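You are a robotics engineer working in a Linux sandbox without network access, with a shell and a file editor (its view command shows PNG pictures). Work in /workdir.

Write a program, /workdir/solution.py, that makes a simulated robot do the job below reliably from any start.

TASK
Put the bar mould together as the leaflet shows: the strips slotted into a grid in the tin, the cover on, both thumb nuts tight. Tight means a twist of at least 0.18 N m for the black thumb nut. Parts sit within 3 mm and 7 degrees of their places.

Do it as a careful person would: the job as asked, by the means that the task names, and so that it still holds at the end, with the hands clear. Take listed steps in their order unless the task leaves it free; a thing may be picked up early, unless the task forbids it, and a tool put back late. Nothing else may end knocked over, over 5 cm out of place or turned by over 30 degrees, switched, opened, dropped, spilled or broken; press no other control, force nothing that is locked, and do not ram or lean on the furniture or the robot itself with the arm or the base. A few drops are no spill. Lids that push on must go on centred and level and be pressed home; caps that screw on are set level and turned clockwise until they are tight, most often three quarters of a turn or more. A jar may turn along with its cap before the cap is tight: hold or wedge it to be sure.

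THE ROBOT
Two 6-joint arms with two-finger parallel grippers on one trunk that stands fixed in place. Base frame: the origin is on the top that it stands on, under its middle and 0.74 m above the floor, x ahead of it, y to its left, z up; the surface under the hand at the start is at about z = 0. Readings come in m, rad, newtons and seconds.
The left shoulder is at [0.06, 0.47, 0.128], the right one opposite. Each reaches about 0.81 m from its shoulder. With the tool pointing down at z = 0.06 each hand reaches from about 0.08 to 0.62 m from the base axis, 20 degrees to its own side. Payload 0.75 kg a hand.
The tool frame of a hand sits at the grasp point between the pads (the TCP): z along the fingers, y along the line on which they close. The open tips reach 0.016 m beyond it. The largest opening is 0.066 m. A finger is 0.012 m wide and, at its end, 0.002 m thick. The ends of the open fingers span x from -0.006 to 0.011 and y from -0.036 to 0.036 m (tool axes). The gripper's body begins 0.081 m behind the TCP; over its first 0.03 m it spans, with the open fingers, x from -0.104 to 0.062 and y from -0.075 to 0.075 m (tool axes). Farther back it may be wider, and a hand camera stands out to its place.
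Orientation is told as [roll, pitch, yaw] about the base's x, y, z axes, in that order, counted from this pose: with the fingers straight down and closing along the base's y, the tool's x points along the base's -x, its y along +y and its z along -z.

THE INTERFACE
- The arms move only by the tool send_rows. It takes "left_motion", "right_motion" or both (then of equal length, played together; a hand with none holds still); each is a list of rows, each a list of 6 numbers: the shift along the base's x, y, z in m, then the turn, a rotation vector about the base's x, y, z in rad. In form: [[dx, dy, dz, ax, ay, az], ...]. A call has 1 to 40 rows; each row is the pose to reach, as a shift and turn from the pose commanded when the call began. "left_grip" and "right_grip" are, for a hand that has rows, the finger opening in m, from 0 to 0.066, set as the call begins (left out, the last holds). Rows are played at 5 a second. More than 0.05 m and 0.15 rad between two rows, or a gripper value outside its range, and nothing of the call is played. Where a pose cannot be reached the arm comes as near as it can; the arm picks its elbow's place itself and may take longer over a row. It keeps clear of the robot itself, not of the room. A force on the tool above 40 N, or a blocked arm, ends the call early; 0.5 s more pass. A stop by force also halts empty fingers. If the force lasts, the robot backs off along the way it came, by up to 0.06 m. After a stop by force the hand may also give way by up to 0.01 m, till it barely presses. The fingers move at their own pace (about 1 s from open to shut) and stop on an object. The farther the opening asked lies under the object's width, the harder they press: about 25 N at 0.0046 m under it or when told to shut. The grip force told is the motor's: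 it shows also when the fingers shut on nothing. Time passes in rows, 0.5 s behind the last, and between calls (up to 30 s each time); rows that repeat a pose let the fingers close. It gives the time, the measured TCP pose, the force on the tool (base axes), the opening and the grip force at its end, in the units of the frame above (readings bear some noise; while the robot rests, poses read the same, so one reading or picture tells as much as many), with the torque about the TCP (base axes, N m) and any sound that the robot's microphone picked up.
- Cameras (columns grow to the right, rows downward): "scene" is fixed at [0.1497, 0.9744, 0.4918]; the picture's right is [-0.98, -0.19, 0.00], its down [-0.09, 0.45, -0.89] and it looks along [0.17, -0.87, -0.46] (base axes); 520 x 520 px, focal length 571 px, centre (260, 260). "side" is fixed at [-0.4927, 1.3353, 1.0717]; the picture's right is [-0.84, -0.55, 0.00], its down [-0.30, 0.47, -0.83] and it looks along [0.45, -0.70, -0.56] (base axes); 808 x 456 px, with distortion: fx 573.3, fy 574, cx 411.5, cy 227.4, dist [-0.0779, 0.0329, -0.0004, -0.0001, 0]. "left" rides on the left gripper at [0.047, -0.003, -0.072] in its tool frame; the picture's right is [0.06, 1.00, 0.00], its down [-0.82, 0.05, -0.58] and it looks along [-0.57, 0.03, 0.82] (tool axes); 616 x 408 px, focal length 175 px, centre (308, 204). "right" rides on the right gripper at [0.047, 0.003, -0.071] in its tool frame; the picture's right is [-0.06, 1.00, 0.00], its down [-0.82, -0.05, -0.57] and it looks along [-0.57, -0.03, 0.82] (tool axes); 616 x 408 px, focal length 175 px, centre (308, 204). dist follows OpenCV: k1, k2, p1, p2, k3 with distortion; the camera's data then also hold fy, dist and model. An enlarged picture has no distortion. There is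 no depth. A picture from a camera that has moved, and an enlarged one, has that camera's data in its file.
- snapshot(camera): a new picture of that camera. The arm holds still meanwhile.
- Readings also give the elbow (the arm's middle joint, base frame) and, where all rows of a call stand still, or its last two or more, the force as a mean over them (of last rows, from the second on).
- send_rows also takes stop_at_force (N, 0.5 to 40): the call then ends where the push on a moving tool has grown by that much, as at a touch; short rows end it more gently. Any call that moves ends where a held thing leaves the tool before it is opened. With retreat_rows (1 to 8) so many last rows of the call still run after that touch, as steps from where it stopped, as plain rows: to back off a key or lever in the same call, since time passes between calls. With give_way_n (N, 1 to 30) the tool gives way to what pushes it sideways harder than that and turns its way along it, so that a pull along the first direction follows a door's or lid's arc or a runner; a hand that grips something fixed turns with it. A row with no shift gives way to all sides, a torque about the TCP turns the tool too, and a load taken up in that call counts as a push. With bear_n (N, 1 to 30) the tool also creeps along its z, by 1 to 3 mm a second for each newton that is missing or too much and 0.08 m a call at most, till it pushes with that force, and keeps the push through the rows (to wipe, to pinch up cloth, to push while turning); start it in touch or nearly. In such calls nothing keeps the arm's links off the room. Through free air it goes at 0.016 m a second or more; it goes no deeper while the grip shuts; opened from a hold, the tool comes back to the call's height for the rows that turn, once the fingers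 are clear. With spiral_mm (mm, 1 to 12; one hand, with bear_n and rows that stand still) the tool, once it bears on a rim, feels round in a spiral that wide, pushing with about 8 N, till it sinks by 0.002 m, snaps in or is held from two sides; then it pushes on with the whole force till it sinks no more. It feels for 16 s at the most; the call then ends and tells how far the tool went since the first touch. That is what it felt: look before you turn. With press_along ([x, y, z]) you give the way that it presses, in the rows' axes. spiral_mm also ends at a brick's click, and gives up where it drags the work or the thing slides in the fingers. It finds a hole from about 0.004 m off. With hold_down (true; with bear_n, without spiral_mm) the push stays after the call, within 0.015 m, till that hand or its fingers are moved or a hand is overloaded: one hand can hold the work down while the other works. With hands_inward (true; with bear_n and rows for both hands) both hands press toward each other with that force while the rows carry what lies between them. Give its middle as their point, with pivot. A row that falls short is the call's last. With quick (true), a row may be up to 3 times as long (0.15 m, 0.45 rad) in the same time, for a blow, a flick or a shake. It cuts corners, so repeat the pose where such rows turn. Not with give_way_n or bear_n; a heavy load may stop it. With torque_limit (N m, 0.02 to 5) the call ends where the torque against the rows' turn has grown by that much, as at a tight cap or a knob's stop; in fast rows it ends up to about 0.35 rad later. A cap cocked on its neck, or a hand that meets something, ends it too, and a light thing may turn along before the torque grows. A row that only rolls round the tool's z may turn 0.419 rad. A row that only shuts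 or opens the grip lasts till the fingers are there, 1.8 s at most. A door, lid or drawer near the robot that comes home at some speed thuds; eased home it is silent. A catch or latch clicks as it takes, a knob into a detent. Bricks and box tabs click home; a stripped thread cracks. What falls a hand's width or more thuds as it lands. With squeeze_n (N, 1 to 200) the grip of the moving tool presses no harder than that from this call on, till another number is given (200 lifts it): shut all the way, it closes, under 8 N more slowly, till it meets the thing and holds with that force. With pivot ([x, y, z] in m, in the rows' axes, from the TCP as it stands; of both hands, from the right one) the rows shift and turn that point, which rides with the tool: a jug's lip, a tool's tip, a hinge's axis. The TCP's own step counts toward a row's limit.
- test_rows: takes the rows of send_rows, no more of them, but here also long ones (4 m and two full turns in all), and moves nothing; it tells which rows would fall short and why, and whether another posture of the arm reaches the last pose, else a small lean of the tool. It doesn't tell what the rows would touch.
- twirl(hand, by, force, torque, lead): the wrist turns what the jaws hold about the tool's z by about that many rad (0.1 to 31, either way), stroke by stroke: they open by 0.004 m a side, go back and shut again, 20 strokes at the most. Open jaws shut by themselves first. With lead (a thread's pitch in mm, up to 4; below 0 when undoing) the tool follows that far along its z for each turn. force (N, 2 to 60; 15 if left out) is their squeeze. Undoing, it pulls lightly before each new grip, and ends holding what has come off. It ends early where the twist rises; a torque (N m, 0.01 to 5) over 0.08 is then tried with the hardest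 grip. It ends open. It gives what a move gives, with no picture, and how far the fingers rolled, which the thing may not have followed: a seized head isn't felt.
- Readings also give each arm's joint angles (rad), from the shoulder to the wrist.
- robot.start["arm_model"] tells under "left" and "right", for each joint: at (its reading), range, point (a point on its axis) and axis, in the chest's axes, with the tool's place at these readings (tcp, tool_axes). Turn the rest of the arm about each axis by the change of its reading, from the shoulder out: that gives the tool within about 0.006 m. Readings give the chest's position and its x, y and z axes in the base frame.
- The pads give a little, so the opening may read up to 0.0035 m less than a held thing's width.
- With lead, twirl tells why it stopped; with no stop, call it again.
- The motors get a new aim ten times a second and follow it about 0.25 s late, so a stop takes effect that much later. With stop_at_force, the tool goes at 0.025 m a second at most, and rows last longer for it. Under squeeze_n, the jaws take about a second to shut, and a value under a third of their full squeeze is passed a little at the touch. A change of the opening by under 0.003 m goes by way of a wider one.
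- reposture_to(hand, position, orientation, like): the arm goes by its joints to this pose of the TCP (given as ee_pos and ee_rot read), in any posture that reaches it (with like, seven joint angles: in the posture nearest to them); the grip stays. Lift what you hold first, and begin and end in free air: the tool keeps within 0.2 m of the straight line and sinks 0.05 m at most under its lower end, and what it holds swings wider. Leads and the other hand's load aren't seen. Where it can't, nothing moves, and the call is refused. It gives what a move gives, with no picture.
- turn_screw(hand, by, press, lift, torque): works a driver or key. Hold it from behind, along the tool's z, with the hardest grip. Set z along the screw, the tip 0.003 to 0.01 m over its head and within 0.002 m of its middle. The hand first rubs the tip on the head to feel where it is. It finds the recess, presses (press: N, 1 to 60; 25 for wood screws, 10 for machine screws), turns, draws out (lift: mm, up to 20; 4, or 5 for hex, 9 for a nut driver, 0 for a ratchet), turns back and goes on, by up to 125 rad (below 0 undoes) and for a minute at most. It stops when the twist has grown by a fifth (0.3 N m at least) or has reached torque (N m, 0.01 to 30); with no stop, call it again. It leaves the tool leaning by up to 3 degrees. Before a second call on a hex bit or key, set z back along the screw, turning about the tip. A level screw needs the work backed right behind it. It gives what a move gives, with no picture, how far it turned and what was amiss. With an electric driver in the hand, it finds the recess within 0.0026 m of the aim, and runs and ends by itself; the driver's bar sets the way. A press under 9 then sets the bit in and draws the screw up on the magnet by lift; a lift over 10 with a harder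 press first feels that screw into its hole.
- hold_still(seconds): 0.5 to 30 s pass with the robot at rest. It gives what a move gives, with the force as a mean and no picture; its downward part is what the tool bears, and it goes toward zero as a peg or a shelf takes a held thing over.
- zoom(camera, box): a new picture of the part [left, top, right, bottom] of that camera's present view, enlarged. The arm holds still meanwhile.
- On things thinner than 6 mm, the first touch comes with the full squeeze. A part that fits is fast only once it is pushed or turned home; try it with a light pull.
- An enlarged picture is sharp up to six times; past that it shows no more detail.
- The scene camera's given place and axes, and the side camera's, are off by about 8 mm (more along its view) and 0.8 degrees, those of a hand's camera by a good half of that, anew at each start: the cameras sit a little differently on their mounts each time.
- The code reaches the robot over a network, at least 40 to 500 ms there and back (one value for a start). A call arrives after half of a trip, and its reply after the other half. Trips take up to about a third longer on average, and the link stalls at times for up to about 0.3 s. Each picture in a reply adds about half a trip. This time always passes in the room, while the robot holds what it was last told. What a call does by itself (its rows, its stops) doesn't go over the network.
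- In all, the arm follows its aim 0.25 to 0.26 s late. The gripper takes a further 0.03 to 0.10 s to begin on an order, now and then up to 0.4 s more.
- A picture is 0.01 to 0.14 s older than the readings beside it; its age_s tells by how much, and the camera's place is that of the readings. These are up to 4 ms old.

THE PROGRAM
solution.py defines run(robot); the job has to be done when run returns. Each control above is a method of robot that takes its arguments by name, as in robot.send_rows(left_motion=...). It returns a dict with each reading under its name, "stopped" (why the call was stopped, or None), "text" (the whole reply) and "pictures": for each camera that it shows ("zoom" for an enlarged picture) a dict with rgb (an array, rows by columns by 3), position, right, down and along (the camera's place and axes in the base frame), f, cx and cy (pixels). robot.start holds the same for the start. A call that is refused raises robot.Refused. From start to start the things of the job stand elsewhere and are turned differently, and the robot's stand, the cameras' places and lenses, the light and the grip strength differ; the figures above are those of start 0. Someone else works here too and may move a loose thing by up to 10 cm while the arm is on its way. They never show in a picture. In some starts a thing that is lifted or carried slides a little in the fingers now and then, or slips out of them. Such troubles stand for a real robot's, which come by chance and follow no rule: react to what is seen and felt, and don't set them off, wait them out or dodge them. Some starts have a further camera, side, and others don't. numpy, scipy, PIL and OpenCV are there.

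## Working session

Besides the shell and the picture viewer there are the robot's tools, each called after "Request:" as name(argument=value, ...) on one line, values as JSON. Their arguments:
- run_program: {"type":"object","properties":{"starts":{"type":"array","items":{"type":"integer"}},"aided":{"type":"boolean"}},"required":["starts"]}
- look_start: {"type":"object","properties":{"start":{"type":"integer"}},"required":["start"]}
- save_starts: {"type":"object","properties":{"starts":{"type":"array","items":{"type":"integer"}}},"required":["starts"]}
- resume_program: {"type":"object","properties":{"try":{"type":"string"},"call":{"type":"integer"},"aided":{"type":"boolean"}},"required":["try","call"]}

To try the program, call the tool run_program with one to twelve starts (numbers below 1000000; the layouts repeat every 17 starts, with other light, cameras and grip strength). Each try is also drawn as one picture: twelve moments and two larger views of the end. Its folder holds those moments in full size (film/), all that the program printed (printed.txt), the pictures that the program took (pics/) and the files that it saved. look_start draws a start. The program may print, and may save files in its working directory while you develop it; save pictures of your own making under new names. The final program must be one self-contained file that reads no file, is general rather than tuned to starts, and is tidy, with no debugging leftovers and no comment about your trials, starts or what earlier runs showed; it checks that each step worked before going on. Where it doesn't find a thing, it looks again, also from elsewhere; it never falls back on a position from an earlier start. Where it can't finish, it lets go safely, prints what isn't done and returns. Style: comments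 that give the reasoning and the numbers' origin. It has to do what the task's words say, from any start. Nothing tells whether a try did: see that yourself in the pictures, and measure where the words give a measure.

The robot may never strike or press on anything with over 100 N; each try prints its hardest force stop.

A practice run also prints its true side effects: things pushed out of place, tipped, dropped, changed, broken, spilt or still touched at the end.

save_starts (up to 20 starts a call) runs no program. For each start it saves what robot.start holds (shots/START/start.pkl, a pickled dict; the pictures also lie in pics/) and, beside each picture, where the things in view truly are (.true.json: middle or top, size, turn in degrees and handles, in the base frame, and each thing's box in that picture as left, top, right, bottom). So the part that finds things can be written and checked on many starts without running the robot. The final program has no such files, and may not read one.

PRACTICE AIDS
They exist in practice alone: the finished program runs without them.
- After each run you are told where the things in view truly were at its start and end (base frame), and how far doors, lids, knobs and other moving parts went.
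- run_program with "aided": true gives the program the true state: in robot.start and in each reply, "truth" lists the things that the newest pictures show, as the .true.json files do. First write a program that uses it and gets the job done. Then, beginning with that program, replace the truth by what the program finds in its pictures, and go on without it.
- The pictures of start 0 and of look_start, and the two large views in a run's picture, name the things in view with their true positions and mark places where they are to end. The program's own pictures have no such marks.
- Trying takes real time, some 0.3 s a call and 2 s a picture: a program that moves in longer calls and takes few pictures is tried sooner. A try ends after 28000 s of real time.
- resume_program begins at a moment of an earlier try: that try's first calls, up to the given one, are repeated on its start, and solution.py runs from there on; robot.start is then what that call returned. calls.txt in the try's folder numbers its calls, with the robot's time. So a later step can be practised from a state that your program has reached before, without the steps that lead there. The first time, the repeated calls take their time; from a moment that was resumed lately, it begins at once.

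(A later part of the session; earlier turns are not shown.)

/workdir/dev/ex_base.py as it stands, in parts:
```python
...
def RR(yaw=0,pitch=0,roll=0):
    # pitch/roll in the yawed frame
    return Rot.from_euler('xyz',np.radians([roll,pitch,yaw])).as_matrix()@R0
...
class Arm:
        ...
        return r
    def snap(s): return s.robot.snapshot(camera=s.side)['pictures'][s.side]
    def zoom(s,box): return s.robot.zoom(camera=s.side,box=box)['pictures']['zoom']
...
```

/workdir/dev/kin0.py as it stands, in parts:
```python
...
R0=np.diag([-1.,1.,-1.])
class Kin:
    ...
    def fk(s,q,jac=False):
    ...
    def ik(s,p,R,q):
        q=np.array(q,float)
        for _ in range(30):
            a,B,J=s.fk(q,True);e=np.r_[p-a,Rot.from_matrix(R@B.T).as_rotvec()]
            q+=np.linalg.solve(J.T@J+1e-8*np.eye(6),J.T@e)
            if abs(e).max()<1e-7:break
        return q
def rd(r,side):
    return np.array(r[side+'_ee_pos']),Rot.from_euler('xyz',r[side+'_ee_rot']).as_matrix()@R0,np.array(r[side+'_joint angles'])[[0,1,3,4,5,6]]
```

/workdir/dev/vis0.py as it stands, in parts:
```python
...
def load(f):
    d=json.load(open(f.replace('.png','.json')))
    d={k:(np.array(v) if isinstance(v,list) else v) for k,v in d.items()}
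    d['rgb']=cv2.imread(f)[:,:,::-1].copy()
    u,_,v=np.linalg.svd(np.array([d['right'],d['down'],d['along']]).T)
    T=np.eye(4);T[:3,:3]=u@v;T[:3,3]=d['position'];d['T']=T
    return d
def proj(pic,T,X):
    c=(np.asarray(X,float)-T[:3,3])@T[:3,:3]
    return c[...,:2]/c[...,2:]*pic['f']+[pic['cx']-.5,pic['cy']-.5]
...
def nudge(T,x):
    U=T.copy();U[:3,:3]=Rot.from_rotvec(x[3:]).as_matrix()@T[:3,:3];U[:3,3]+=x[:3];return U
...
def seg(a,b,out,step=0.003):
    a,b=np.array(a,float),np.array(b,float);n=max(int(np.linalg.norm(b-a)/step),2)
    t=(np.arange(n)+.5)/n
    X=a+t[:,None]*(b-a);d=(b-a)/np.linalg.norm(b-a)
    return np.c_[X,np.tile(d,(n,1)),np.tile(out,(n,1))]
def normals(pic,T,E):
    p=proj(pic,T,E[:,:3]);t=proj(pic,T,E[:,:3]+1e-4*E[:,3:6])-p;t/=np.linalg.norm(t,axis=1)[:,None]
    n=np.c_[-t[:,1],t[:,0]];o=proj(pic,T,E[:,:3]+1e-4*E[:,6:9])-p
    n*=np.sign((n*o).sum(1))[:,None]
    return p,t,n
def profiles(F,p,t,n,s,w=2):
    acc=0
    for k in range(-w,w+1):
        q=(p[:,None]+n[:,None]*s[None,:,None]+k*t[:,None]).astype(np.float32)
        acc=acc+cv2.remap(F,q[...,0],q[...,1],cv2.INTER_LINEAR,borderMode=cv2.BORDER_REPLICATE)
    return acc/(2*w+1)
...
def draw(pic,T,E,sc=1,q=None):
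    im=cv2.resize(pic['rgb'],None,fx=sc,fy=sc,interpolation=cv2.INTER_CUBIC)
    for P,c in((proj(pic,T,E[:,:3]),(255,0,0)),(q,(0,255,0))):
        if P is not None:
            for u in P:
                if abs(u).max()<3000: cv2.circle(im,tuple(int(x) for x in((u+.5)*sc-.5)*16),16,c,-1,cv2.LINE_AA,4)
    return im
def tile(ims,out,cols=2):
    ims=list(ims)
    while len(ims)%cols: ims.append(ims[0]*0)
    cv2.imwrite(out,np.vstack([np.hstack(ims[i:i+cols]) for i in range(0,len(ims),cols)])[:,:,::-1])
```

```bash
cd /workdir; cat >> dev/vis0.py <<'EOF'
import pickle
def loadrun(d,side='left'):
    L=pickle.load(open(d+'/log.pkl','rb'))
    files=sorted(f for f in glob.glob(d+'/pics/*.png') if not f.split('/')[-1].startswith('000_'))
    out=[];k=0;last=L[0][2]
    for n,kw,r in L[1:]:
        if 'left_ee_pos' in r: last=r
        if n in('zoom','snapshot'):
            p=load(files[k]);p['file']=files[k];p['read']=last;p['camera']=kw['camera'];p['reply']=r;k+=1;out.append(p)
    return L,out
def find2(pic,T,E,rng,sig,thr=.15):
    f=pic['rgb'].astype(np.float32)
    p,t,n=normals(pic,T,E);s=np.arange(-rng-4*sig-1,rng+4*sig+1.01,.5)
    Pr=profiles(f,p,t,n,s)
    red=np.log((Pr[...,0]+12)/(Pr[...,2]+12))
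    D=ndi.gaussian_filter1d(red,sig*2,axis=1,order=1,mode='nearest')*sig*2*2.5
    lum=Pr.mean(2);inside=np.roll(lum,int(4*sig),1)
    D[:,np.abs(s)>rng]=0;D[inside<60]=0
    k0=D.argmax(1);i=np.arange(len(k0));b0=D[i,k0]
    G=ndi.gaussian_filter1d(Pr[...,0]-KB*Pr[...,2],sig*2,axis=1,order=1,mode='nearest')
    G[np.abs(s[None]-s[k0][:,None])>2.01*sig]=0
    k=np.clip(G.argmax(1),1,len(s)-2);a,b,c=G[i,k-1],G[i,k],G[i,k+1]
    off=s[k]+.25*(a-c)/np.minimum(a-2*b+c,-1e-9)
    H,W=f.shape[:2]
    q=p+n*off[:,None]
    ok=(b0>thr)&(a>0)&(c>0)&(q[:,0]>3)&(q[:,0]<W-4)&(q[:,1]>3)&(q[:,1]<H-4)&(((E[:,:3]-T[:3,3])@T[:3,2])>.01)
    return ok,q,n
KB=1.3
def fit2(pic,T,E,sched):
    for rng,sig,c in sched:
        ok,q,n=find2(pic,T,E,rng,sig)
        r=least_squares(lambda x:np.r_[((proj(pic,nudge(T,x),E[ok,:3])-q[ok])*n[ok]).sum(1),x[:3]/.004*c,x[3:]/.04*c],np.zeros(6),loss='cauchy',f_scale=c)
        T=nudge(T,r.x)
    return T,ok,q,n,r.fun[:-6]
def tin(d,C):
    a,b,w,l,ze=d;z=.04;E=[]
    def S(p,q,o,n): 
        e=seg(p,q,o,np.linalg.norm(np.subtract(p,q))/(n+.5));e[:,:3]+=C;E.append(e)
    for s in(1,-1):
        S((s*a,-.092,z),(s*a,.092,z),(s,0,0),60)
        S((-.028,s*l,ze),(.028,s*l,ze),(0,s,0),20)
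        for k in(1,-1):
            S((k*.034,s*b,z),(k*.06,s*b,z),(0,s,0),10)
            S((k*w,s*.102,ze),(k*w,s*.126,ze),(k,0,0),10)
    return np.vstack(E)
d0=np.array([.067,.099,.03,.128,.04])
EOF
cat > tmp/t.py <<'EOF'
import sys; sys.path.insert(0,'dev')
from vis0 import *
ims=[];ALL={}
for st,C in((2,[.367,.135,0]),(10,[.317,.235,0]),(11,[.367,.235,0])):
    L,pics=loadrun(f'runs/005_start{st}');R=[];x=np.zeros(6)
    for i,pic in enumerate(pics[:47]):
        k=pic['f']/175;E=tin(d0,C)
        T,ok,q,n,res=fit2(pic,nudge(pic['T'],x),E,[(12*k,1.5,3*k),(12*k,1.5,2*k),(8*k,1,k),(4*k,1,k*.5),(3*k,1,.5),(2*k,1,.5)])
        x=np.r_[T[:3,3]-pic['T'][:3,3],Rot.from_matrix(T[:3,:3]@pic['T'][:3,:3].T).as_rotvec()]
        R.append((pic,T,ok,q,n))
        if st==2: print(i,(x[:3]*1000).round(1),np.degrees(x[3:]).round(2),ok.sum(),np.median(abs(res)).round(2))
        if i in(2,12,27,42): ims.append(draw(pic,T,E,1,q[ok]))
    ALL[st]=(C,R)
tile([ims[i+4*j] for i in range(4) for j in range(3)],'tmp/a.png',3)
pickle.dump(ALL,open('tmp/all.pkl','wb'))
EOF
python3 tmp/t.py
```

```text
0 [-5.6 -5.3  3.6] [ 0.17 -0.89 -1.6 ] 213 0.11
1 [-5.6 -6.2  3.1] [ 0.37 -0.91 -1.56] 214 0.11
2 [-5.5 -5.5  3.9] [ 0.23 -0.79 -1.67] 198 0.12
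3 [-5.7 -5.   3.5] [ 0.21 -0.84 -1.89] 111 0.15
4 [-6.  -6.1  3.3] [ 0.37 -0.95 -1.83] 73 0.08
5 [-5.6 -5.4  3.5] [ 0.27 -0.84 -1.85] 139 0.18
6 [-6.  -5.1  3.6] [ 0.24 -0.97 -1.86] 133 0.14
7 [-6.  -5.3  3.2] [ 0.23 -0.96 -1.82] 138 0.15
8 [-5.6 -4.4  3.2] [ 0.14 -0.95 -2.02] 84 0.18
9 [-5.9 -5.   3.5] [ 0.23 -0.92 -1.87] 143 0.19
10 [-5.6 -4.9  3.6] [ 0.23 -0.8  -1.95] 115 0.2
11 [-5.3 -5.1  3.5] [ 0.22 -0.77 -1.93] 99 0.13
12 [-5.5 -5.   3.6] [ 0.22 -0.82 -1.95] 126 0.24
13 [-5.4 -4.9  3.6] [ 0.2  -0.82 -1.97] 117 0.21
14 [-5.4 -5.6  3.3] [ 0.28 -0.81 -1.95] 103 0.14
15 [-5.8 -4.8  3.7] [ 0.16 -0.9  -1.83] 126 0.11
16 [-5.8 -4.6  3.8] [ 0.26 -0.86 -1.95] 109 0.22
17 [ 2.3 -3.6  4.8] [ 0.45 -1.35 -1.54] 110 0.06
18 [ 2.3 -2.5  5. ] [ 0.31 -1.35 -1.56] 90 0.06
19 [ 2.8 -2.7  5.1] [ 0.28 -1.23 -1.61] 104 0.06
20 [ 2.6 -2.8  5.1] [ 0.29 -1.34 -1.56] 94 0.06
21 [ 2.8 -2.9  4.6] [ 0.29 -1.3  -1.59] 96 0.06
22 [ 2.4 -2.6  5. ] [ 0.28 -1.32 -1.57] 92 0.07
23 [ 2.5 -3.4  5. ] [ 0.48 -1.39 -1.55] 89 0.05
24 [ 2.4 -2.7  4.6] [ 0.26 -1.44 -1.52] 90 0.07
25 [ 2.2 -2.5  5. ] [ 0.26 -1.49 -1.54] 88 0.06
26 [ 2.4 -2.9  5.1] [ 0.25 -1.41 -1.55] 89 0.06
27 [ 2.6 -2.2  5. ] [ 0.29 -1.43 -1.58] 89 0.08
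28 [ 2.3 -2.6  4.9] [ 0.35 -1.32 -1.6 ] 89 0.06
29 [ 2.4 -2.6  4.9] [ 0.24 -1.37 -1.54] 90 0.07
30 [ 2.3 -2.5  5. ] [ 0.25 -1.32 -1.58] 91 0.06
31 [ 2.3 -2.4  5. ] [ 0.28 -1.38 -1.57] 89 0.07
32 [-4.2 -0.2  5.9] [ 0.04 -0.07 -1.52] 139 0.1
33 [-4.5 -0.3  5.9] [-0.   -0.11 -1.67] 116 0.08
34 [-3.6  1.   5.6] [-0.14  0.18 -1.42] 124 0.08
35 [-4.9 -0.3  6.1] [ 0.08 -0.2  -1.68] 110 0.08
36 [-4.1  0.5  5.7] [ 0.01  0.02 -1.55] 125 0.09
37 [-4.8 -0.2  6. ] [ 0.04 -0.21 -1.69] 113 0.09
38 [-4.   0.3  5.9] [-0.06  0.04 -1.58] 121 0.11
39 [-5.1 -0.3  5.6] [ 0.09 -0.19 -1.66] 113 0.08
40 [-4.8 -0.2  5.9] [ 0.05 -0.17 -1.64] 113 0.09
41 [-4.9 -0.5  5.6] [ 0.18 -0.18 -1.72] 98 0.08
42 [-5.1 -0.6  5.6] [ 0.2  -0.22 -1.71] 91 0.11
43 [-2.6  0.7  5.8] [-0.02  0.45 -1.6 ] 111 0.13
44 [-4.5  0.1  5.9] [ 0.12 -0.12 -1.67] 109 0.08
45 [-4.5 -0.3  5.7] [ 0.1  -0.16 -1.63] 112 0.09
46 [-5.  -0.4  5.9] [ 0.11 -0.2  -1.66] 112 0.09
```

View /workdir/tmp/a.png

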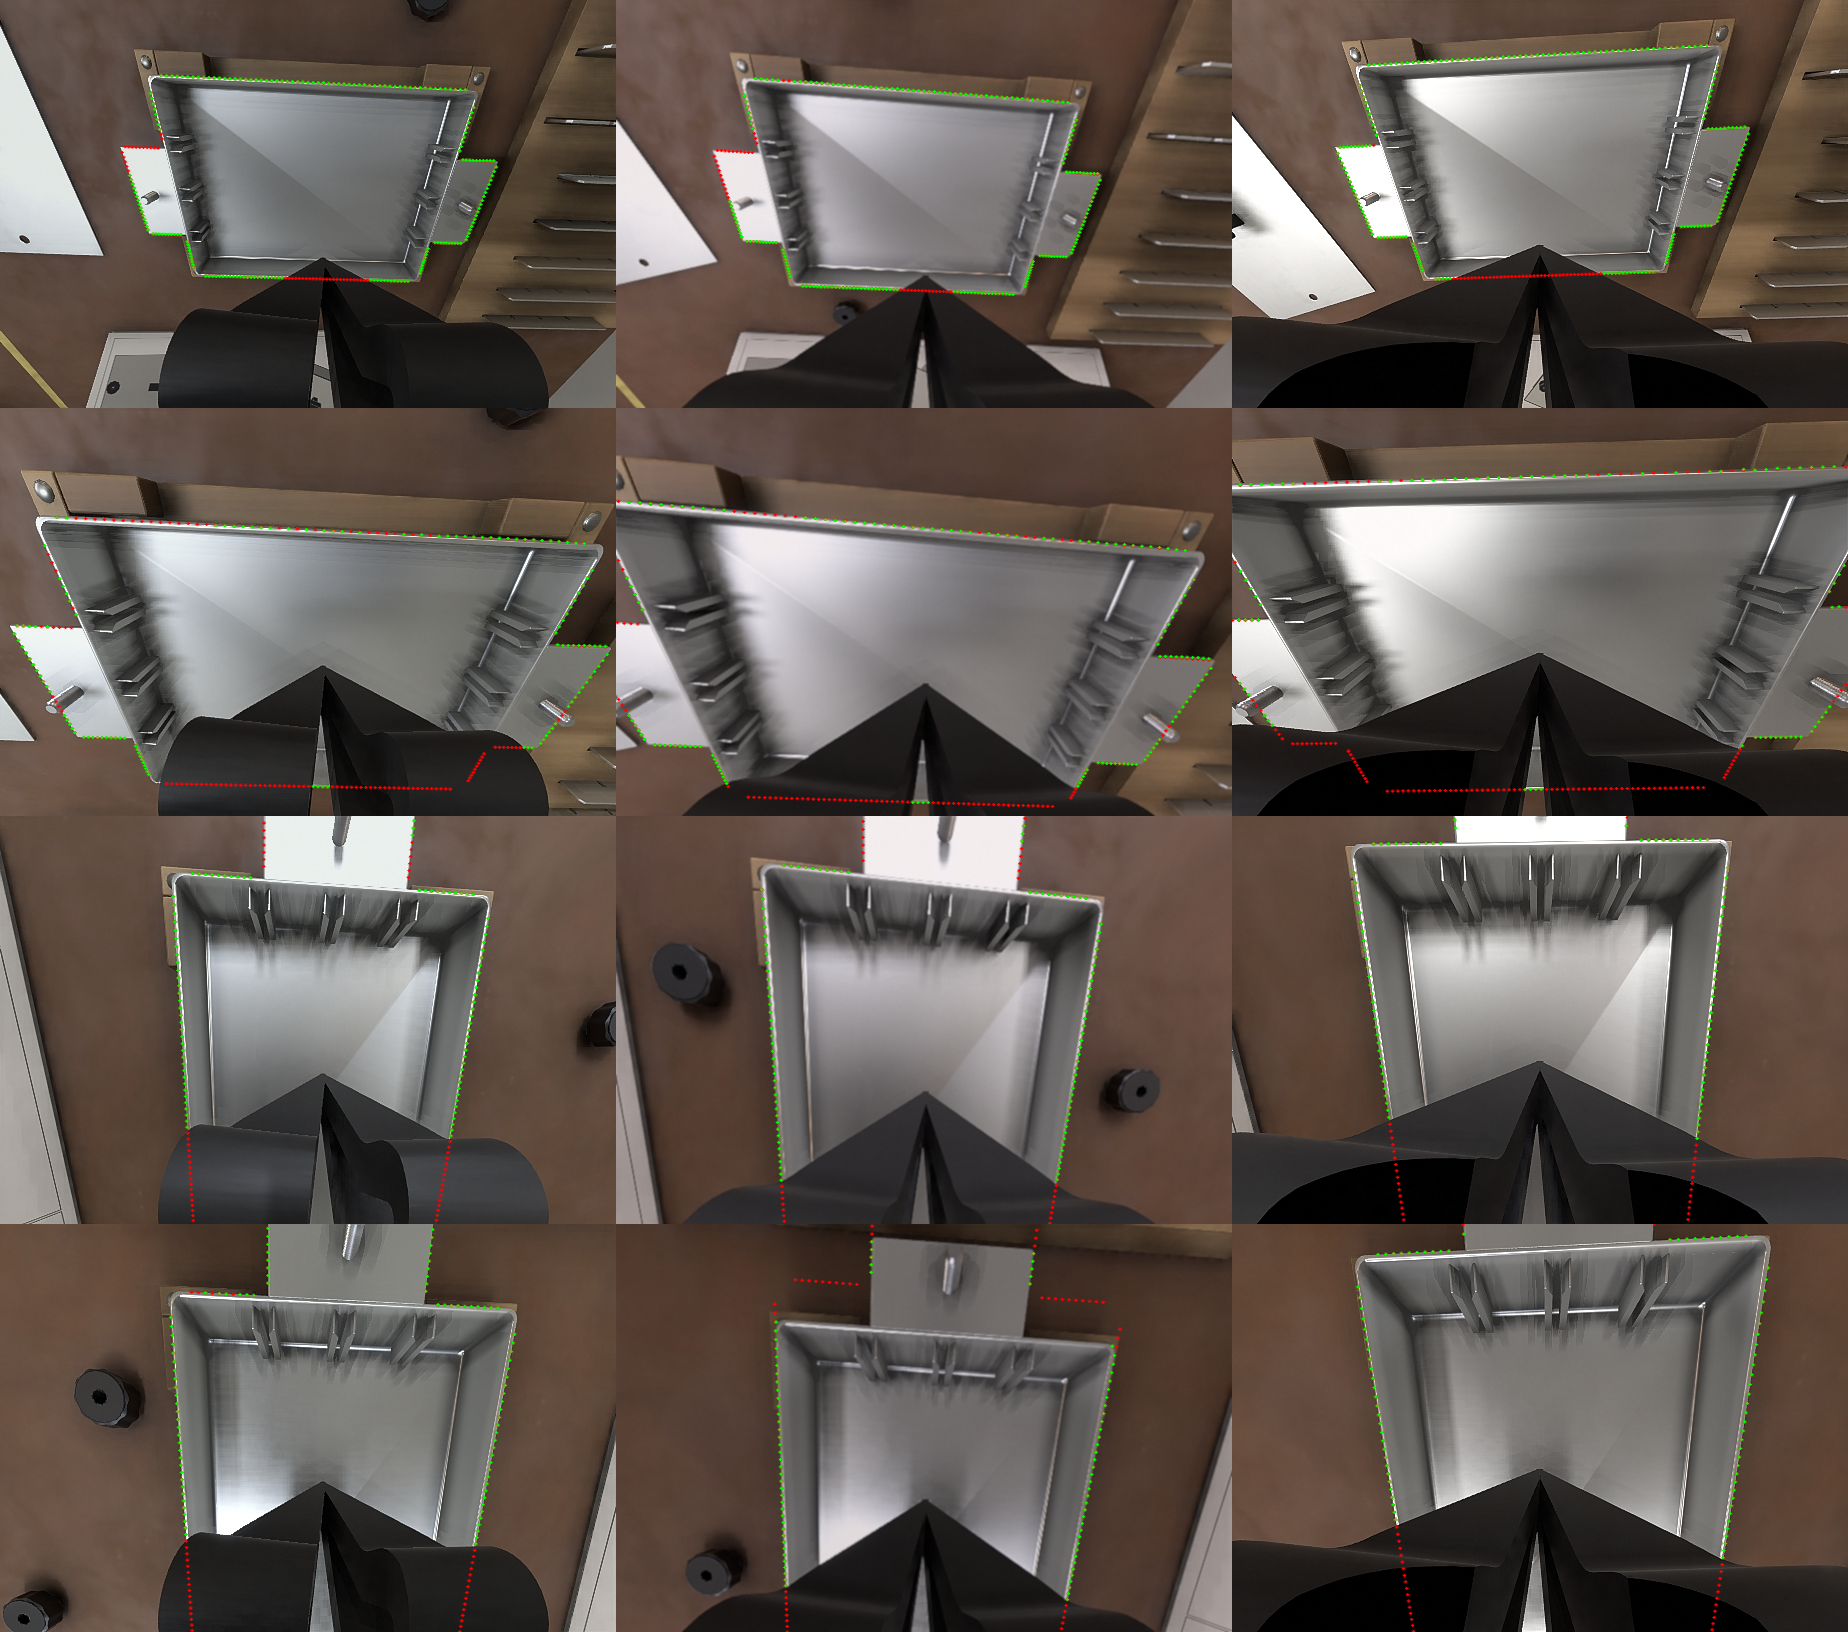

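```bash
cd /workdir; cat > tmp/t.py <<'EOF'
import sys; sys.path.insert(0,'dev')
from vis0 import *
from kin0 import *
for i in range(17):
    s=pickle.load(open(f'shots/{i}/start.pkl','rb'));o=[]
    for side in('left','right'):
        p,R,q=rd(s,side);c=s['pictures'][side]
        o.append(str(((c['position']-p)@R*1000).round(0))+str((c['along']@R).round(2))+str((c['right']@R).round(2))+str(c['rgb'].shape[:2]))
    print(i,*o)
EOF
python3 tmp/t.py
cat > tmp/t2.py <<'EOF'
import sys; sys.path.insert(0,'dev')
from vis0 import *
from kin0 import *
ALL=pickle.load(open('tmp/all.pkl','rb'))
for st,(C,R) in ALL.items():
    L=pickle.load(open(f'runs/005_start{st}/log.pkl','rb'));K=Kin(L[0][2],'left')
    D=[]
    for pic,T,ok,q,n in R:
        p,Rr,qq=rd(pic['read'],'left');qq=K.ik(p,Rr,qq);_,_,J=K.fk(qq,True)
        c=pic['T'][:3,3];J=J.copy();J[:3]+=np.cross(J[3:].T,c-p).T
        tau=np.linalg.lstsq(np.eye(6),K.fk(qq,True)[2].T@np.r_[pic['read']['left_force'],pic['read']['left_torque']],rcond=None)[0]
        w=p-0.12*Rr[:,2]; Jw=K.fk(qq,True)[2].copy();Jw[:3]+=np.cross(Jw[3:].T,w-p).T
        g=Jw[2]
        Rc=pic['T'][:3,:3];Z=np.zeros((3,3))
        M=np.block([[Rc,Z],[Z,Rc]])
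        x=np.r_[T[:3,3]-c,Rot.from_matrix(T[:3,:3]@Rc.T).as_rotvec()]
        D.append((x,np.c_[J,M,J*g,J*np.tanh(tau/np.array([.5,.8,.8,.1,.1,.05])),np.eye(6)],tau))
    X=np.array([d[0] for d in D]);A=np.array([d[1] for d in D])
    w=np.array([1,1,1,.1,.1,.1])/.0003
    for name,sg in(('offs+mount',[.03]*6+[.004]*3+[.01]*3+[1e-9]*18),('+sag',[.03]*6+[.004]*3+[.01]*3+[.05]*6+[1e-9]*12),('+play',[.03]*6+[.004]*3+[.01]*3+[.05]*6+[.003]*6+[1e-9]*6)):
        sg=np.array(sg)
        r=least_squares(lambda z:np.r_[((A@(z*sg)-X)*w).ravel(),z],np.zeros(30),loss='cauchy',f_scale=2)
        e=A@(r.x*sg)-X
        print(st,name,'med mm',(np.median(abs(e),0)*1000).round(2),'\n    ',(r.x*sg*1000).round(1)[:24])
EOF
python3 tmp/t2.py
```

```text
0 [ 47.  -3. -72.][-0.57  0.03  0.82][0.06 1.   0.  ](408, 616) [ 46.   3. -71.][-0.57 -0.04  0.82][-0.06  1.    0.  ](408, 616)
1 [ 48.  -3. -72.][-0.57  0.03  0.82][0.06 1.   0.  ](408, 616) [ 49.   3. -71.][-0.58 -0.03  0.82][-0.06  1.    0.  ](408, 616)
2 [ 47.  -2. -72.][-0.57  0.04  0.82][ 0.06  1.   -0.  ](408, 616) [ 49.   4. -71.][-0.57 -0.03  0.82][-0.06  1.   -0.  ](408, 616)
3 [ 48.  -3. -72.][-0.57  0.04  0.82][ 0.06  1.   -0.  ](408, 616) [ 48.   2. -71.][-0.57 -0.03  0.82][-0.06  1.   -0.  ](408, 616)
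4 [ 47.  -3. -72.][-0.57  0.03  0.82][ 0.06  1.   -0.  ](408, 616) [ 46.   3. -71.][-0.57 -0.03  0.82][-0.06  1.    0.  ](408, 616)
5 [ 48.  -3. -72.][-0.57  0.03  0.82][0.06 1.   0.  ](408, 616) [ 46.   2. -71.][-0.57 -0.03  0.82][-0.06  1.    0.  ](408, 616)
6 [ 47.  -3. -72.][-0.57  0.03  0.82][ 0.06  1.   -0.  ](408, 616) [ 47.   4. -71.][-0.57 -0.04  0.82][-0.06  1.    0.  ](408, 616)
7 [ 47.  -3. -72.][-0.57  0.04  0.82][ 0.06  1.   -0.  ](408, 616) [ 46.   4. -71.][-0.57 -0.03  0.82][-0.06  1.   -0.  ](408, 616)
8 [ 47.  -3. -72.][-0.57  0.03  0.82][0.06 1.   0.  ](408, 616) [ 46.   3. -71.][-0.57 -0.03  0.82][-0.06  1.    0.  ](408, 616)
9 [ 47.  -3. -72.][-0.57  0.03  0.82][0.06 1.   0.  ](408, 616) [ 46.   3. -71.][-0.57 -0.04  0.82][-0.06  1.    0.  ](408, 616)
10 [ 47.  -3. -72.][-0.57  0.03  0.82][0.06 1.   0.  ](408, 616) [ 47.   4. -71.][-0.57 -0.04  0.82][-0.06  1.    0.  ](408, 616)
11 [ 47.  -3. -72.][-0.57  0.03  0.82][ 0.06  1.   -0.  ](408, 616) [ 48.   4. -70.][-0.57 -0.03  0.82][-0.06  1.   -0.  ](408, 616)
12 [ 47.  -3. -72.][-0.57  0.04  0.82][ 0.06  1.   -0.  ](408, 616) [ 47.   2. -71.][-0.57 -0.03  0.82][-0.06  1.    0.  ](408, 616)
13 [ 48.  -3. -72.][-0.57  0.03  0.82][0.06 1.   0.  ](408, 616) [ 48.   2. -71.][-0.57 -0.03  0.82][-0.06  1.    0.  ](408, 616)
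14 [ 47.  -3. -72.][-0.57  0.03  0.82][0.06 1.   0.  ](408, 616) [ 47.   4. -71.][-0.57 -0.03  0.82][-0.06  1.    0.  ](408, 616)
15 [ 47.  -3. -72.][-0.58  0.03  0.82][ 0.06  1.   -0.  ](408, 616) [ 46.   3. -71.][-0.58 -0.04  0.82][-0.06  1.    0.  ](408, 616)
16 [ 47.  -3. -72.][-0.57  0.03  0.82][ 0.06  1.   -0.  ](408, 616) [ 50.   4. -70.][-0.57 -0.03  0.82][-0.06  1.    0.  ](408, 616)
2 offs+mount med mm [0.19 0.24 0.15 2.19 0.9  1.4 ] 
     [  7.4   0.8   7.9 -13.6 -15.  -17.5  -4.9   0.1  -8.5  -0.5  -3.5   1.    0.   -0.    0.    0.   -0.    0.    0.    0.    0.    0.    0.    0. ]
2 +sag med mm [0.17 0.24 0.15 1.75 0.88 1.39] 
     [  7.4   0.9   3.5 -12.9 -16.2 -17.7  -4.7   0.1  -8.5  -0.6  -2.    1.7   0.   -0.2 -16.6 -64.4  79.8   0.    0.    0.    0.   -0.    0.   -0. ]
2 +play med mm [0.2  0.19 0.15 1.73 0.84 1.52] 
     [  7.4   1.6   4.2 -12.9 -16.3 -17.8  -4.7   0.1  -8.6  -0.6  -2.    1.7   0.    1.2 -14.  -65.3  78.9   0.    0.3   0.1  -0.   -0.1   0.1  -0.1]
10 offs+mount med mm [0.25 0.33 0.62 1.96 0.92 0.85] 
     [-12.1  19.4 -14.9   1.4  30.1 -13.9   2.   -6.5   2.7   8.4  -8.7  -3.5   0.   -0.   -0.   -0.   -0.   -0.    0.   -0.   -0.   -0.   -0.   -0. ]
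10 +sag med mm [0.26 0.38 0.11 0.9  1.16 1.04] 
     [ -11.5   48.8  -41.7    3.7   24.9  -15.     2.5   -5.8    1.8    8.9   -6.6   -2.6   -0.    80.7 -104.4  -84.9  214.    -0.     0.     0.    -0.     0.    -0.    -0. ]
10 +play med mm [0.26 0.36 0.11 0.94 1.06 1.14] 
     [ -11.5   48.4  -42.2    3.6   25.2  -15.     2.4   -5.9    1.9    9.    -6.7   -2.7    0.    80.1 -105.7  -81.   204.7   -0.     0.6    0.2   -0.1    0.2   -0.1   -0.2]
11 offs+mount med mm [0.32 0.34 0.17 2.34 1.94 2.33] 
     [  0.5  -0.3   7.8   1.9 -11.2 -95.3   0.3   0.6  13.6  -1.5  -4.9   0.2  -0.   -0.    0.   -0.   -0.   -0.    0.   -0.    0.   -0.    0.   -0. ]
11 +sag med mm [0.29 0.32 0.17 2.47 2.4  2.03] 
     [  0.1   3.6  -3.3   3.1 -12.  -96.6   0.3   0.4  13.7   0.3  -3.6   0.3  -0.   11.4 -40.8 -74.7   9.5   0.    0.   -0.   -0.    0.    0.   -0. ]
11 +play med mm [0.3  0.32 0.17 2.43 2.41 1.88] 
     [  0.1   3.7  -3.2   3.1 -12.  -96.6   0.3   0.4  13.7   0.3  -3.6   0.3   0.   11.5 -40.7 -74.9   9.3   0.    0.   -0.1   0.   -0.1   0.1  -0.3]
```

```bash
cd /workdir; cat > tmp/t.py <<'EOF'
import sys; sys.path.insert(0,'dev')
from kin0 import *
import cv2
im=np.full((4*260,6*280,3),255,np.uint8)
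for row,(d,a,b) in enumerate((('004_start0',2,75),('005_start2',0,200),('005_start10',0,200),('005_start11',0,200))):
    L=pickle.load(open(f'runs/{d}/log.pkl','rb'))
    st=L[0][2];side='left'
    K=Kin(st,side); cp,cR,q=rd(st,side); qp=q;D=[]
    print(d,cp,st['left_ee_rot'],st['left_force'])
    for i,(n,kw,r) in enumerate(L[:b]):
        if n=='send_rows' and side+'_motion' in kw:
            rw=np.array(kw[side+'_motion'][-1]);cp=cp+rw[:3];cR=Rot.from_rotvec(rw[3:]).as_matrix()@cR
            p,R,q=rd(r,side)
            qm=K.ik(p,R,q);qc=K.ik(cp,cR,q);J=K.fk(qm,True)[2]
            tau=J.T@np.r_[r['left_force'],r['left_torque']]
            if i>=a and (row==0 or len(set(map(tuple,kw['left_motion'][-3:])))==1): D.append(np.r_[qc-qm,tau,qm-qp,cp-p,Rot.from_matrix(cR@R.T).as_rotvec(),J.ravel()])
            qp=qm
    D=np.array(D)
    # fit constant pose offset + compliance
    J=D[:,24:].reshape(-1,6,6);A=np.concatenate([np.linalg.inv(J),np.array([np.diag(t) for t in D[:,6:12]])],2)
    z=np.linalg.lstsq(A.reshape(-1,12),D[:,:6].ravel(),rcond=None)[0]
    e=D[:,:6]-A[:,:,:6]@z[:6]
    print(' offs',(z[:6]*1000).round(1),'K',(1/z[6:]).round(0),'res',((D[:,:6]-A@z).std(0)*1000).round(1))
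    print(' lead+',[round(1000*np.median(e[D[:,12+j]>.002,j]),1) for j in range(6)],'lead-',[round(1000*np.median(e[D[:,12+j]<-.002,j]),1) for j in range(6)])
    for j in range(6):
        sc=[60,30,30,200,200,400][j]
        cv2.line(im,(280*j+140,260*row+10),(280*j+140,260*row+250),(200,200,200));cv2.line(im,(280*j+10,260*row+130),(280*j+270,260*row+130),(200,200,200))
        for k in range(len(D)):
            cv2.circle(im,(int(280*j+140+D[k,6+j]*sc),int(260*row+130-e[k,j]*5000)),2,(0,0,255) if D[k,12+j]>.002 else (255,0,0) if D[k,12+j]<-.002 else (0,160,0),-1)
cv2.imwrite('tmp/b.png',im)
print(L[3][2]['text'][-900:])
EOF
python3 tmp/t.py 2>&1 | sed 's/np.float64//g'
```

```text
numpy/_core/fromnumeric.py:3860: RuntimeWarning: Mean of empty slice.
  return _methods._mean(a, axis=axis, dtype=dtype,
numpy/_core/_methods.py:144: RuntimeWarning: invalid value encountered in scalar divide
  ret = ret.dtype.type(ret / rcount)
004_start0 [0.2989 0.3349 0.2715] [0.007, 0.013, -0.002] [0.8, -1.1, 0.2]
 offs [  1.7  -2.1   5.2  -1.5 -22.4   1.6] K [-332. -989. -367.  662.  588.  -16.] res [2.5 8.6 2.4 0.8 2.4 3. ]
 lead+ [(3.3), (12.0), (8.1), (0.1), (2.0), (4.7)] lead- [(-2.7), (-11.8), (-7.6), (nan), (-3.0), (-3.0)]
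005_start2 [0.3114 0.3885 0.3189] [0.003, 0.01, 0.002] [0.6, 0.4, -0.1]
 offs [  2.6  -3.    4.8 -19.3 -10.7  -1.9] K [-1302. -1017.  -399.   -82.   848.    51.] res [ 5.  12.5  8.1  9.7 11.1  7.6]
 lead+ [(1.5), (8.8), (6.9), (3.2), (12.3), (3.5)] lead- [(-3.7), (-15.3), (-6.7), (-4.5), (3.7), (-2.5)]
005_start10 [0.3246 0.4323 0.2532] [0.004, 0.012, 0.0] [0.0, -0.5, 0.1]
 offs [  2.   -2.1   1.5 -15.3 -10.2  -1.5] K [-861. -370. -337. -149.  853.   35.] res [ 5.7  9.8  6.5  9.1 10.   8.6]
 lead+ [(0.7), (9.7), (7.5), (6.3), (12.3), (0.6)] lead- [(-2.4), (-8.2), (-8.6), (-2.9), (2.6), (-4.9)]
005_start11 [0.394  0.4107 0.2777] [0.005, 0.014, 0.0] [-0.5, 0.5, -0.4]
 offs [  3.   -2.6   1.1 -16.  -12.   -2.5] K [ 705. -261. -400. -168. 2552. -100.] res [ 6.6 10.3  8.  12.5 10.6 11.6]
 lead+ [(0.5), (6.3), (7.4), (5.5), (12.1), (3.3)] lead- [(-3.2), (-13.9), (-5.2), (-4.2), (3.1), (-6.9)]
taken
```

View /workdir/tmp/b.png

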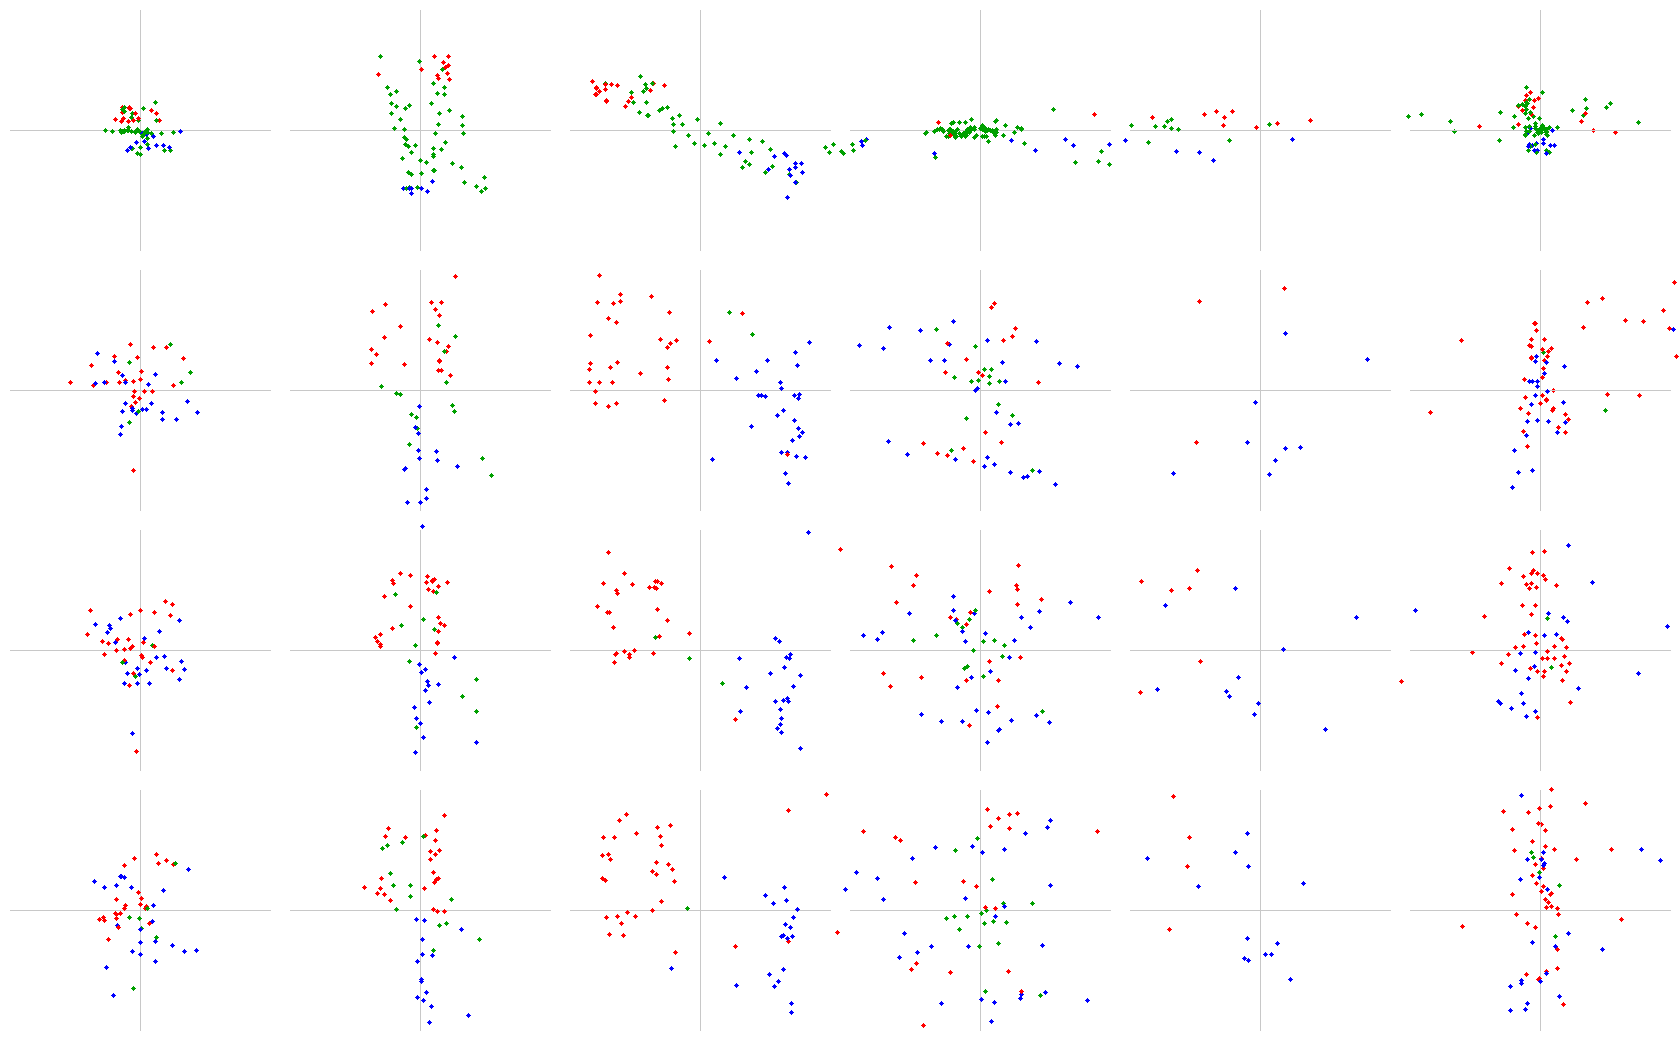

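```bash
cd /workdir; cat > tmp/t.py <<'EOF'
import sys; sys.path.insert(0,'dev')
from kin0 import *
import cv2
im=np.full((4*260,6*280,3),255,np.uint8)
for row,(d,a,b) in enumerate((('004_start0',2,75),('005_start2',0,200),('005_start10',0,200),('005_start11',0,200))):
    L=pickle.load(open(f'runs/{d}/log.pkl','rb'))
    st=L[0][2];side='left'
    K=Kin(st,side); cp,cR,q=rd(st,side); qp=q;D=[];cR=R0.copy();F=[]
    for i,(n,kw,r) in enumerate(L[:b]):
        if n=='send_rows' and side+'_motion' in kw:
            rw=np.array(kw[side+'_motion'][-1]);cp=cp+rw[:3];cR=Rot.from_rotvec(rw[3:]).as_matrix()@cR
            p,R,q=rd(r,side)
            qm=K.ik(p,R,q);qc=K.ik(cp,cR,q);J=K.fk(qm,True)[2]
            tau=J.T@np.r_[r['left_force'],r['left_torque']]
            if i>=a and (row==0 or len(set(map(tuple,kw['left_motion'][-3:])))==1): D.append(np.r_[qc-qm,tau,qm-qp,cp-p,Rot.from_matrix(cR@R.T).as_rotvec(),J.ravel()]);F.append(np.r_[r['left_force'],r['left_torque']])
            qp=qm
    D=np.array(D);F=np.array(F)
    J=D[:,24:].reshape(-1,6,6);sg=np.sign(D[:,12:18])*(abs(D[:,12:18])>.004)
    A=np.concatenate([np.linalg.inv(J)[:,:,:3],np.array([np.diag(t) for t in sg]),np.array([np.diag(t) for t in J[:,2]])[:,:,1:3],np.tile(np.eye(6)[:,4:5],(len(D),1,1))],2)
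    m=(sg!=0).ravel()
    z=np.linalg.lstsq(A.reshape(-1,12)[m],D[:,:6].ravel()[m],rcond=1e-6)[0]
    e=D[:,:6]-A[:,:,:3]@z[:3]
    print(d,' offs',(z[:3]*1000).round(1),'play',(z[3:9]*1000).round(1),'sag',(z[9:]*1000).round(1),'res',[round(float(1000*(D[:,:6]-A@z)[sg[:,j]!=0,j].std()),1) for j in range(6) if sg[:,j].any()])
    B=np.array([np.linalg.pinv(j[:3].T)*x for j,x in zip(J,e)]).reshape(-1,6);B=np.c_[B,np.array([np.linalg.pinv(j[:3].T) for j in J]).reshape(-1,6)]
    k=np.linalg.lstsq(B,F[:,:3].ravel(),rcond=None)[0];print('   K',k.round(1),'res',(B@k-F[:,:3].ravel()).std().round(2),F[:,:3].std().round(2))
    for j in range(6):
        cv2.line(im,(280*j+140,260*row+10),(280*j+140,260*row+250),(200,200,200));cv2.line(im,(280*j+10,260*row+130),(280*j+270,260*row+130),(200,200,200))
        for k in range(len(D)):
            cv2.circle(im,(int(280*j+140+np.arcsinh(D[k,12+j]/.01)*22),int(260*row+130-e[k,j]*5000)),2,(0,0,255),-1)
cv2.imwrite('tmp/b.png',im)
EOF
python3 tmp/t.py 2>&1 | sed 's/np.float64//g'
```

```text
004_start0  offs [ 10.7 -10.8  33.8] play [ 1.6 10.2  7.6  0.   2.7  1.8] sag [  44.4 -467.7 -132.9] res [0.4, 0.7, 1.6, 1.3, 1.3]
   K [   -44.9   -136.6   -472.4    153.6   -196.4 -91555.       5.9     46.9    -11.4     -4.2     97.1  44111.1] res 2.03 4.32
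005_start2  offs [ 0.8  0.3 -4. ] play [ 2.  13.6  8.6  2.9  3.4  2.3] sag [38.1 39.6  3.6] res [3.1, 5.3, 4.6, 4.0, 5.2, 4.0]
   K [    3.6   -94.5  -396.7     0.3  -103.4 76997.5     0.4    -0.4    -5.2    -1.4     2.3 -1935. ] res 3.08 5.77
005_start10  offs [-1.   0.5 -2.4] play [2.1 9.2 7.5 3.8 4.  3.1] sag [25.4 28.5 -5. ] res [2.5, 3.0, 4.8, 2.7, 4.3, 4.5]
   K [ -43.1 -107.1 -377.2   -0.8 -102.9 7626.7    0.3   -1.1   -1.9   -0.5   -1.6  285. ] res 2.14 4.5
005_start11  offs [ 0.3 -0.1 -6.5] play [ 2.6 10.7  7.2  3.3  3.9  2.8] sag [42.6 37.7  3.7] res [1.9, 3.1, 4.5, 3.2, 3.7, 3.5]
   K [ -101.3  -108.7  -439.4  -181.6  -217.7 31491.6     0.5    -1.5    -4.1    -1.3     0.7  -419.9] res 2.06 4.64
```

View /workdir/tmp/b.png

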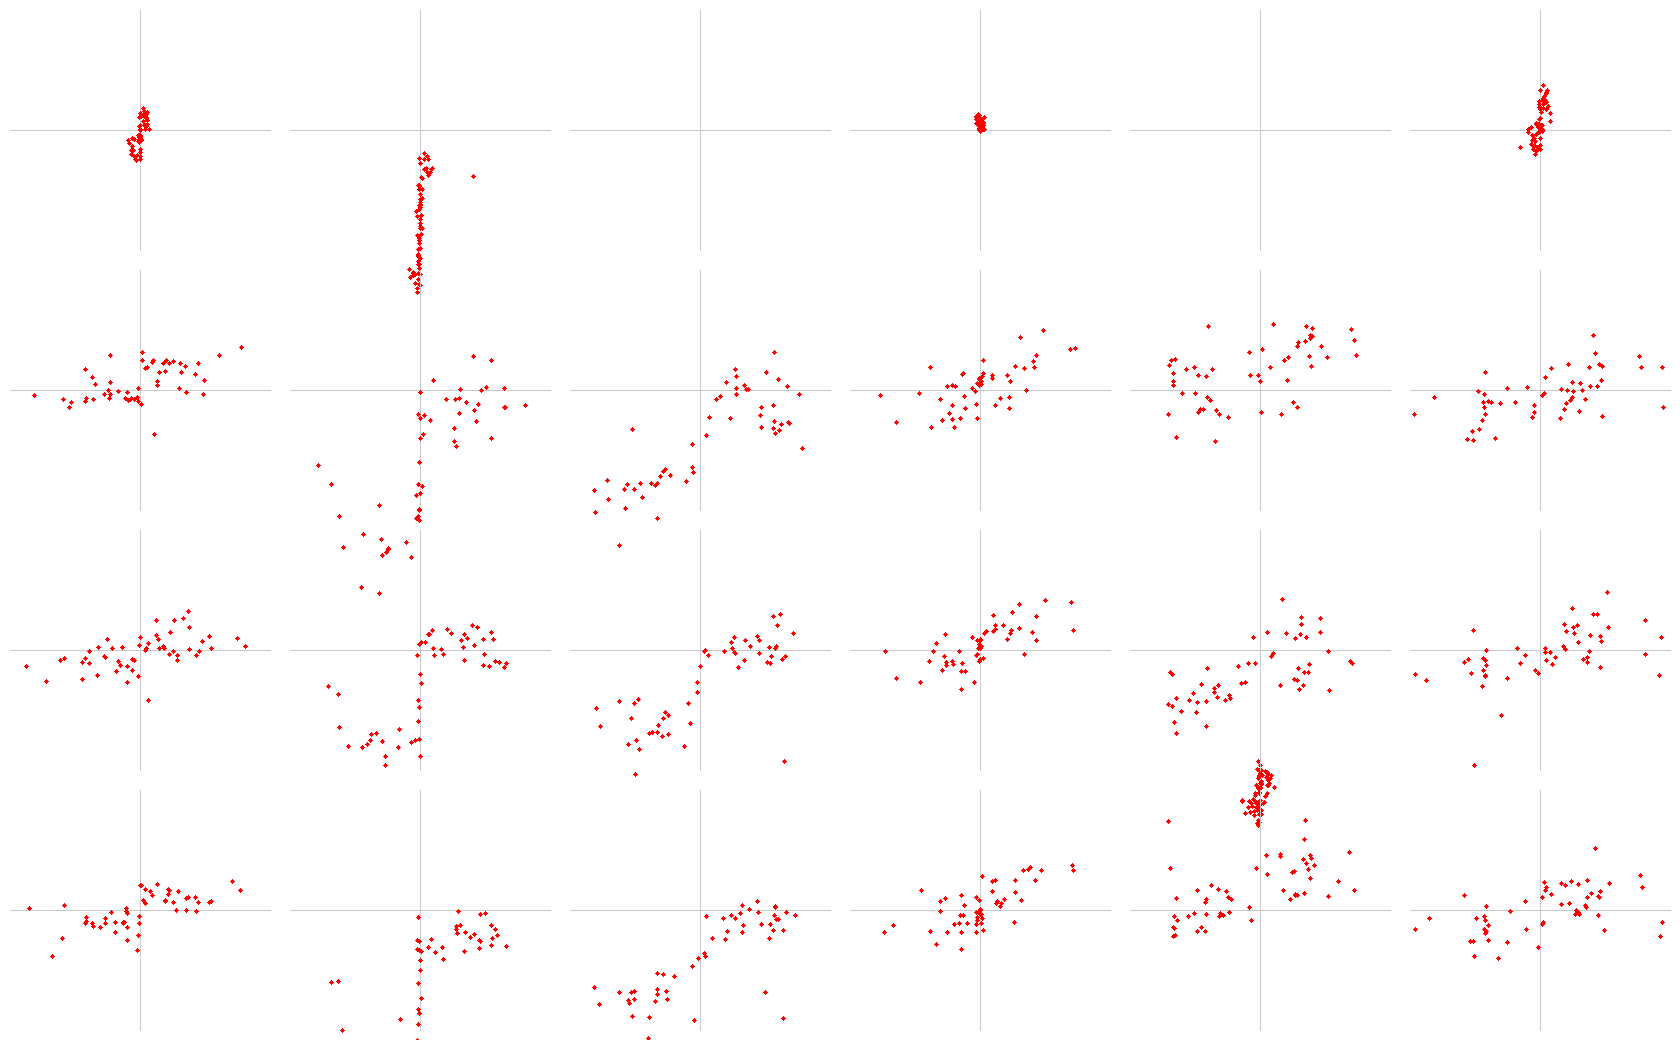

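```bash
cd /workdir
cat > tmp/t.py <<'EOF'
import sys; sys.path.insert(0,'dev')
from vis0 import *
ims=[]
for st in (2,10,11):
    L,pics=loadrun(f'runs/005_start{st}')
    for i in (0,47,54):
        ims.append(pics[i]['rgb'])
tile([ims[i+3*j] for i in range(3) for j in range(3)],'tmp/a.png',3)
EOF
python3 tmp/t.py
```

```text
(no output)
```

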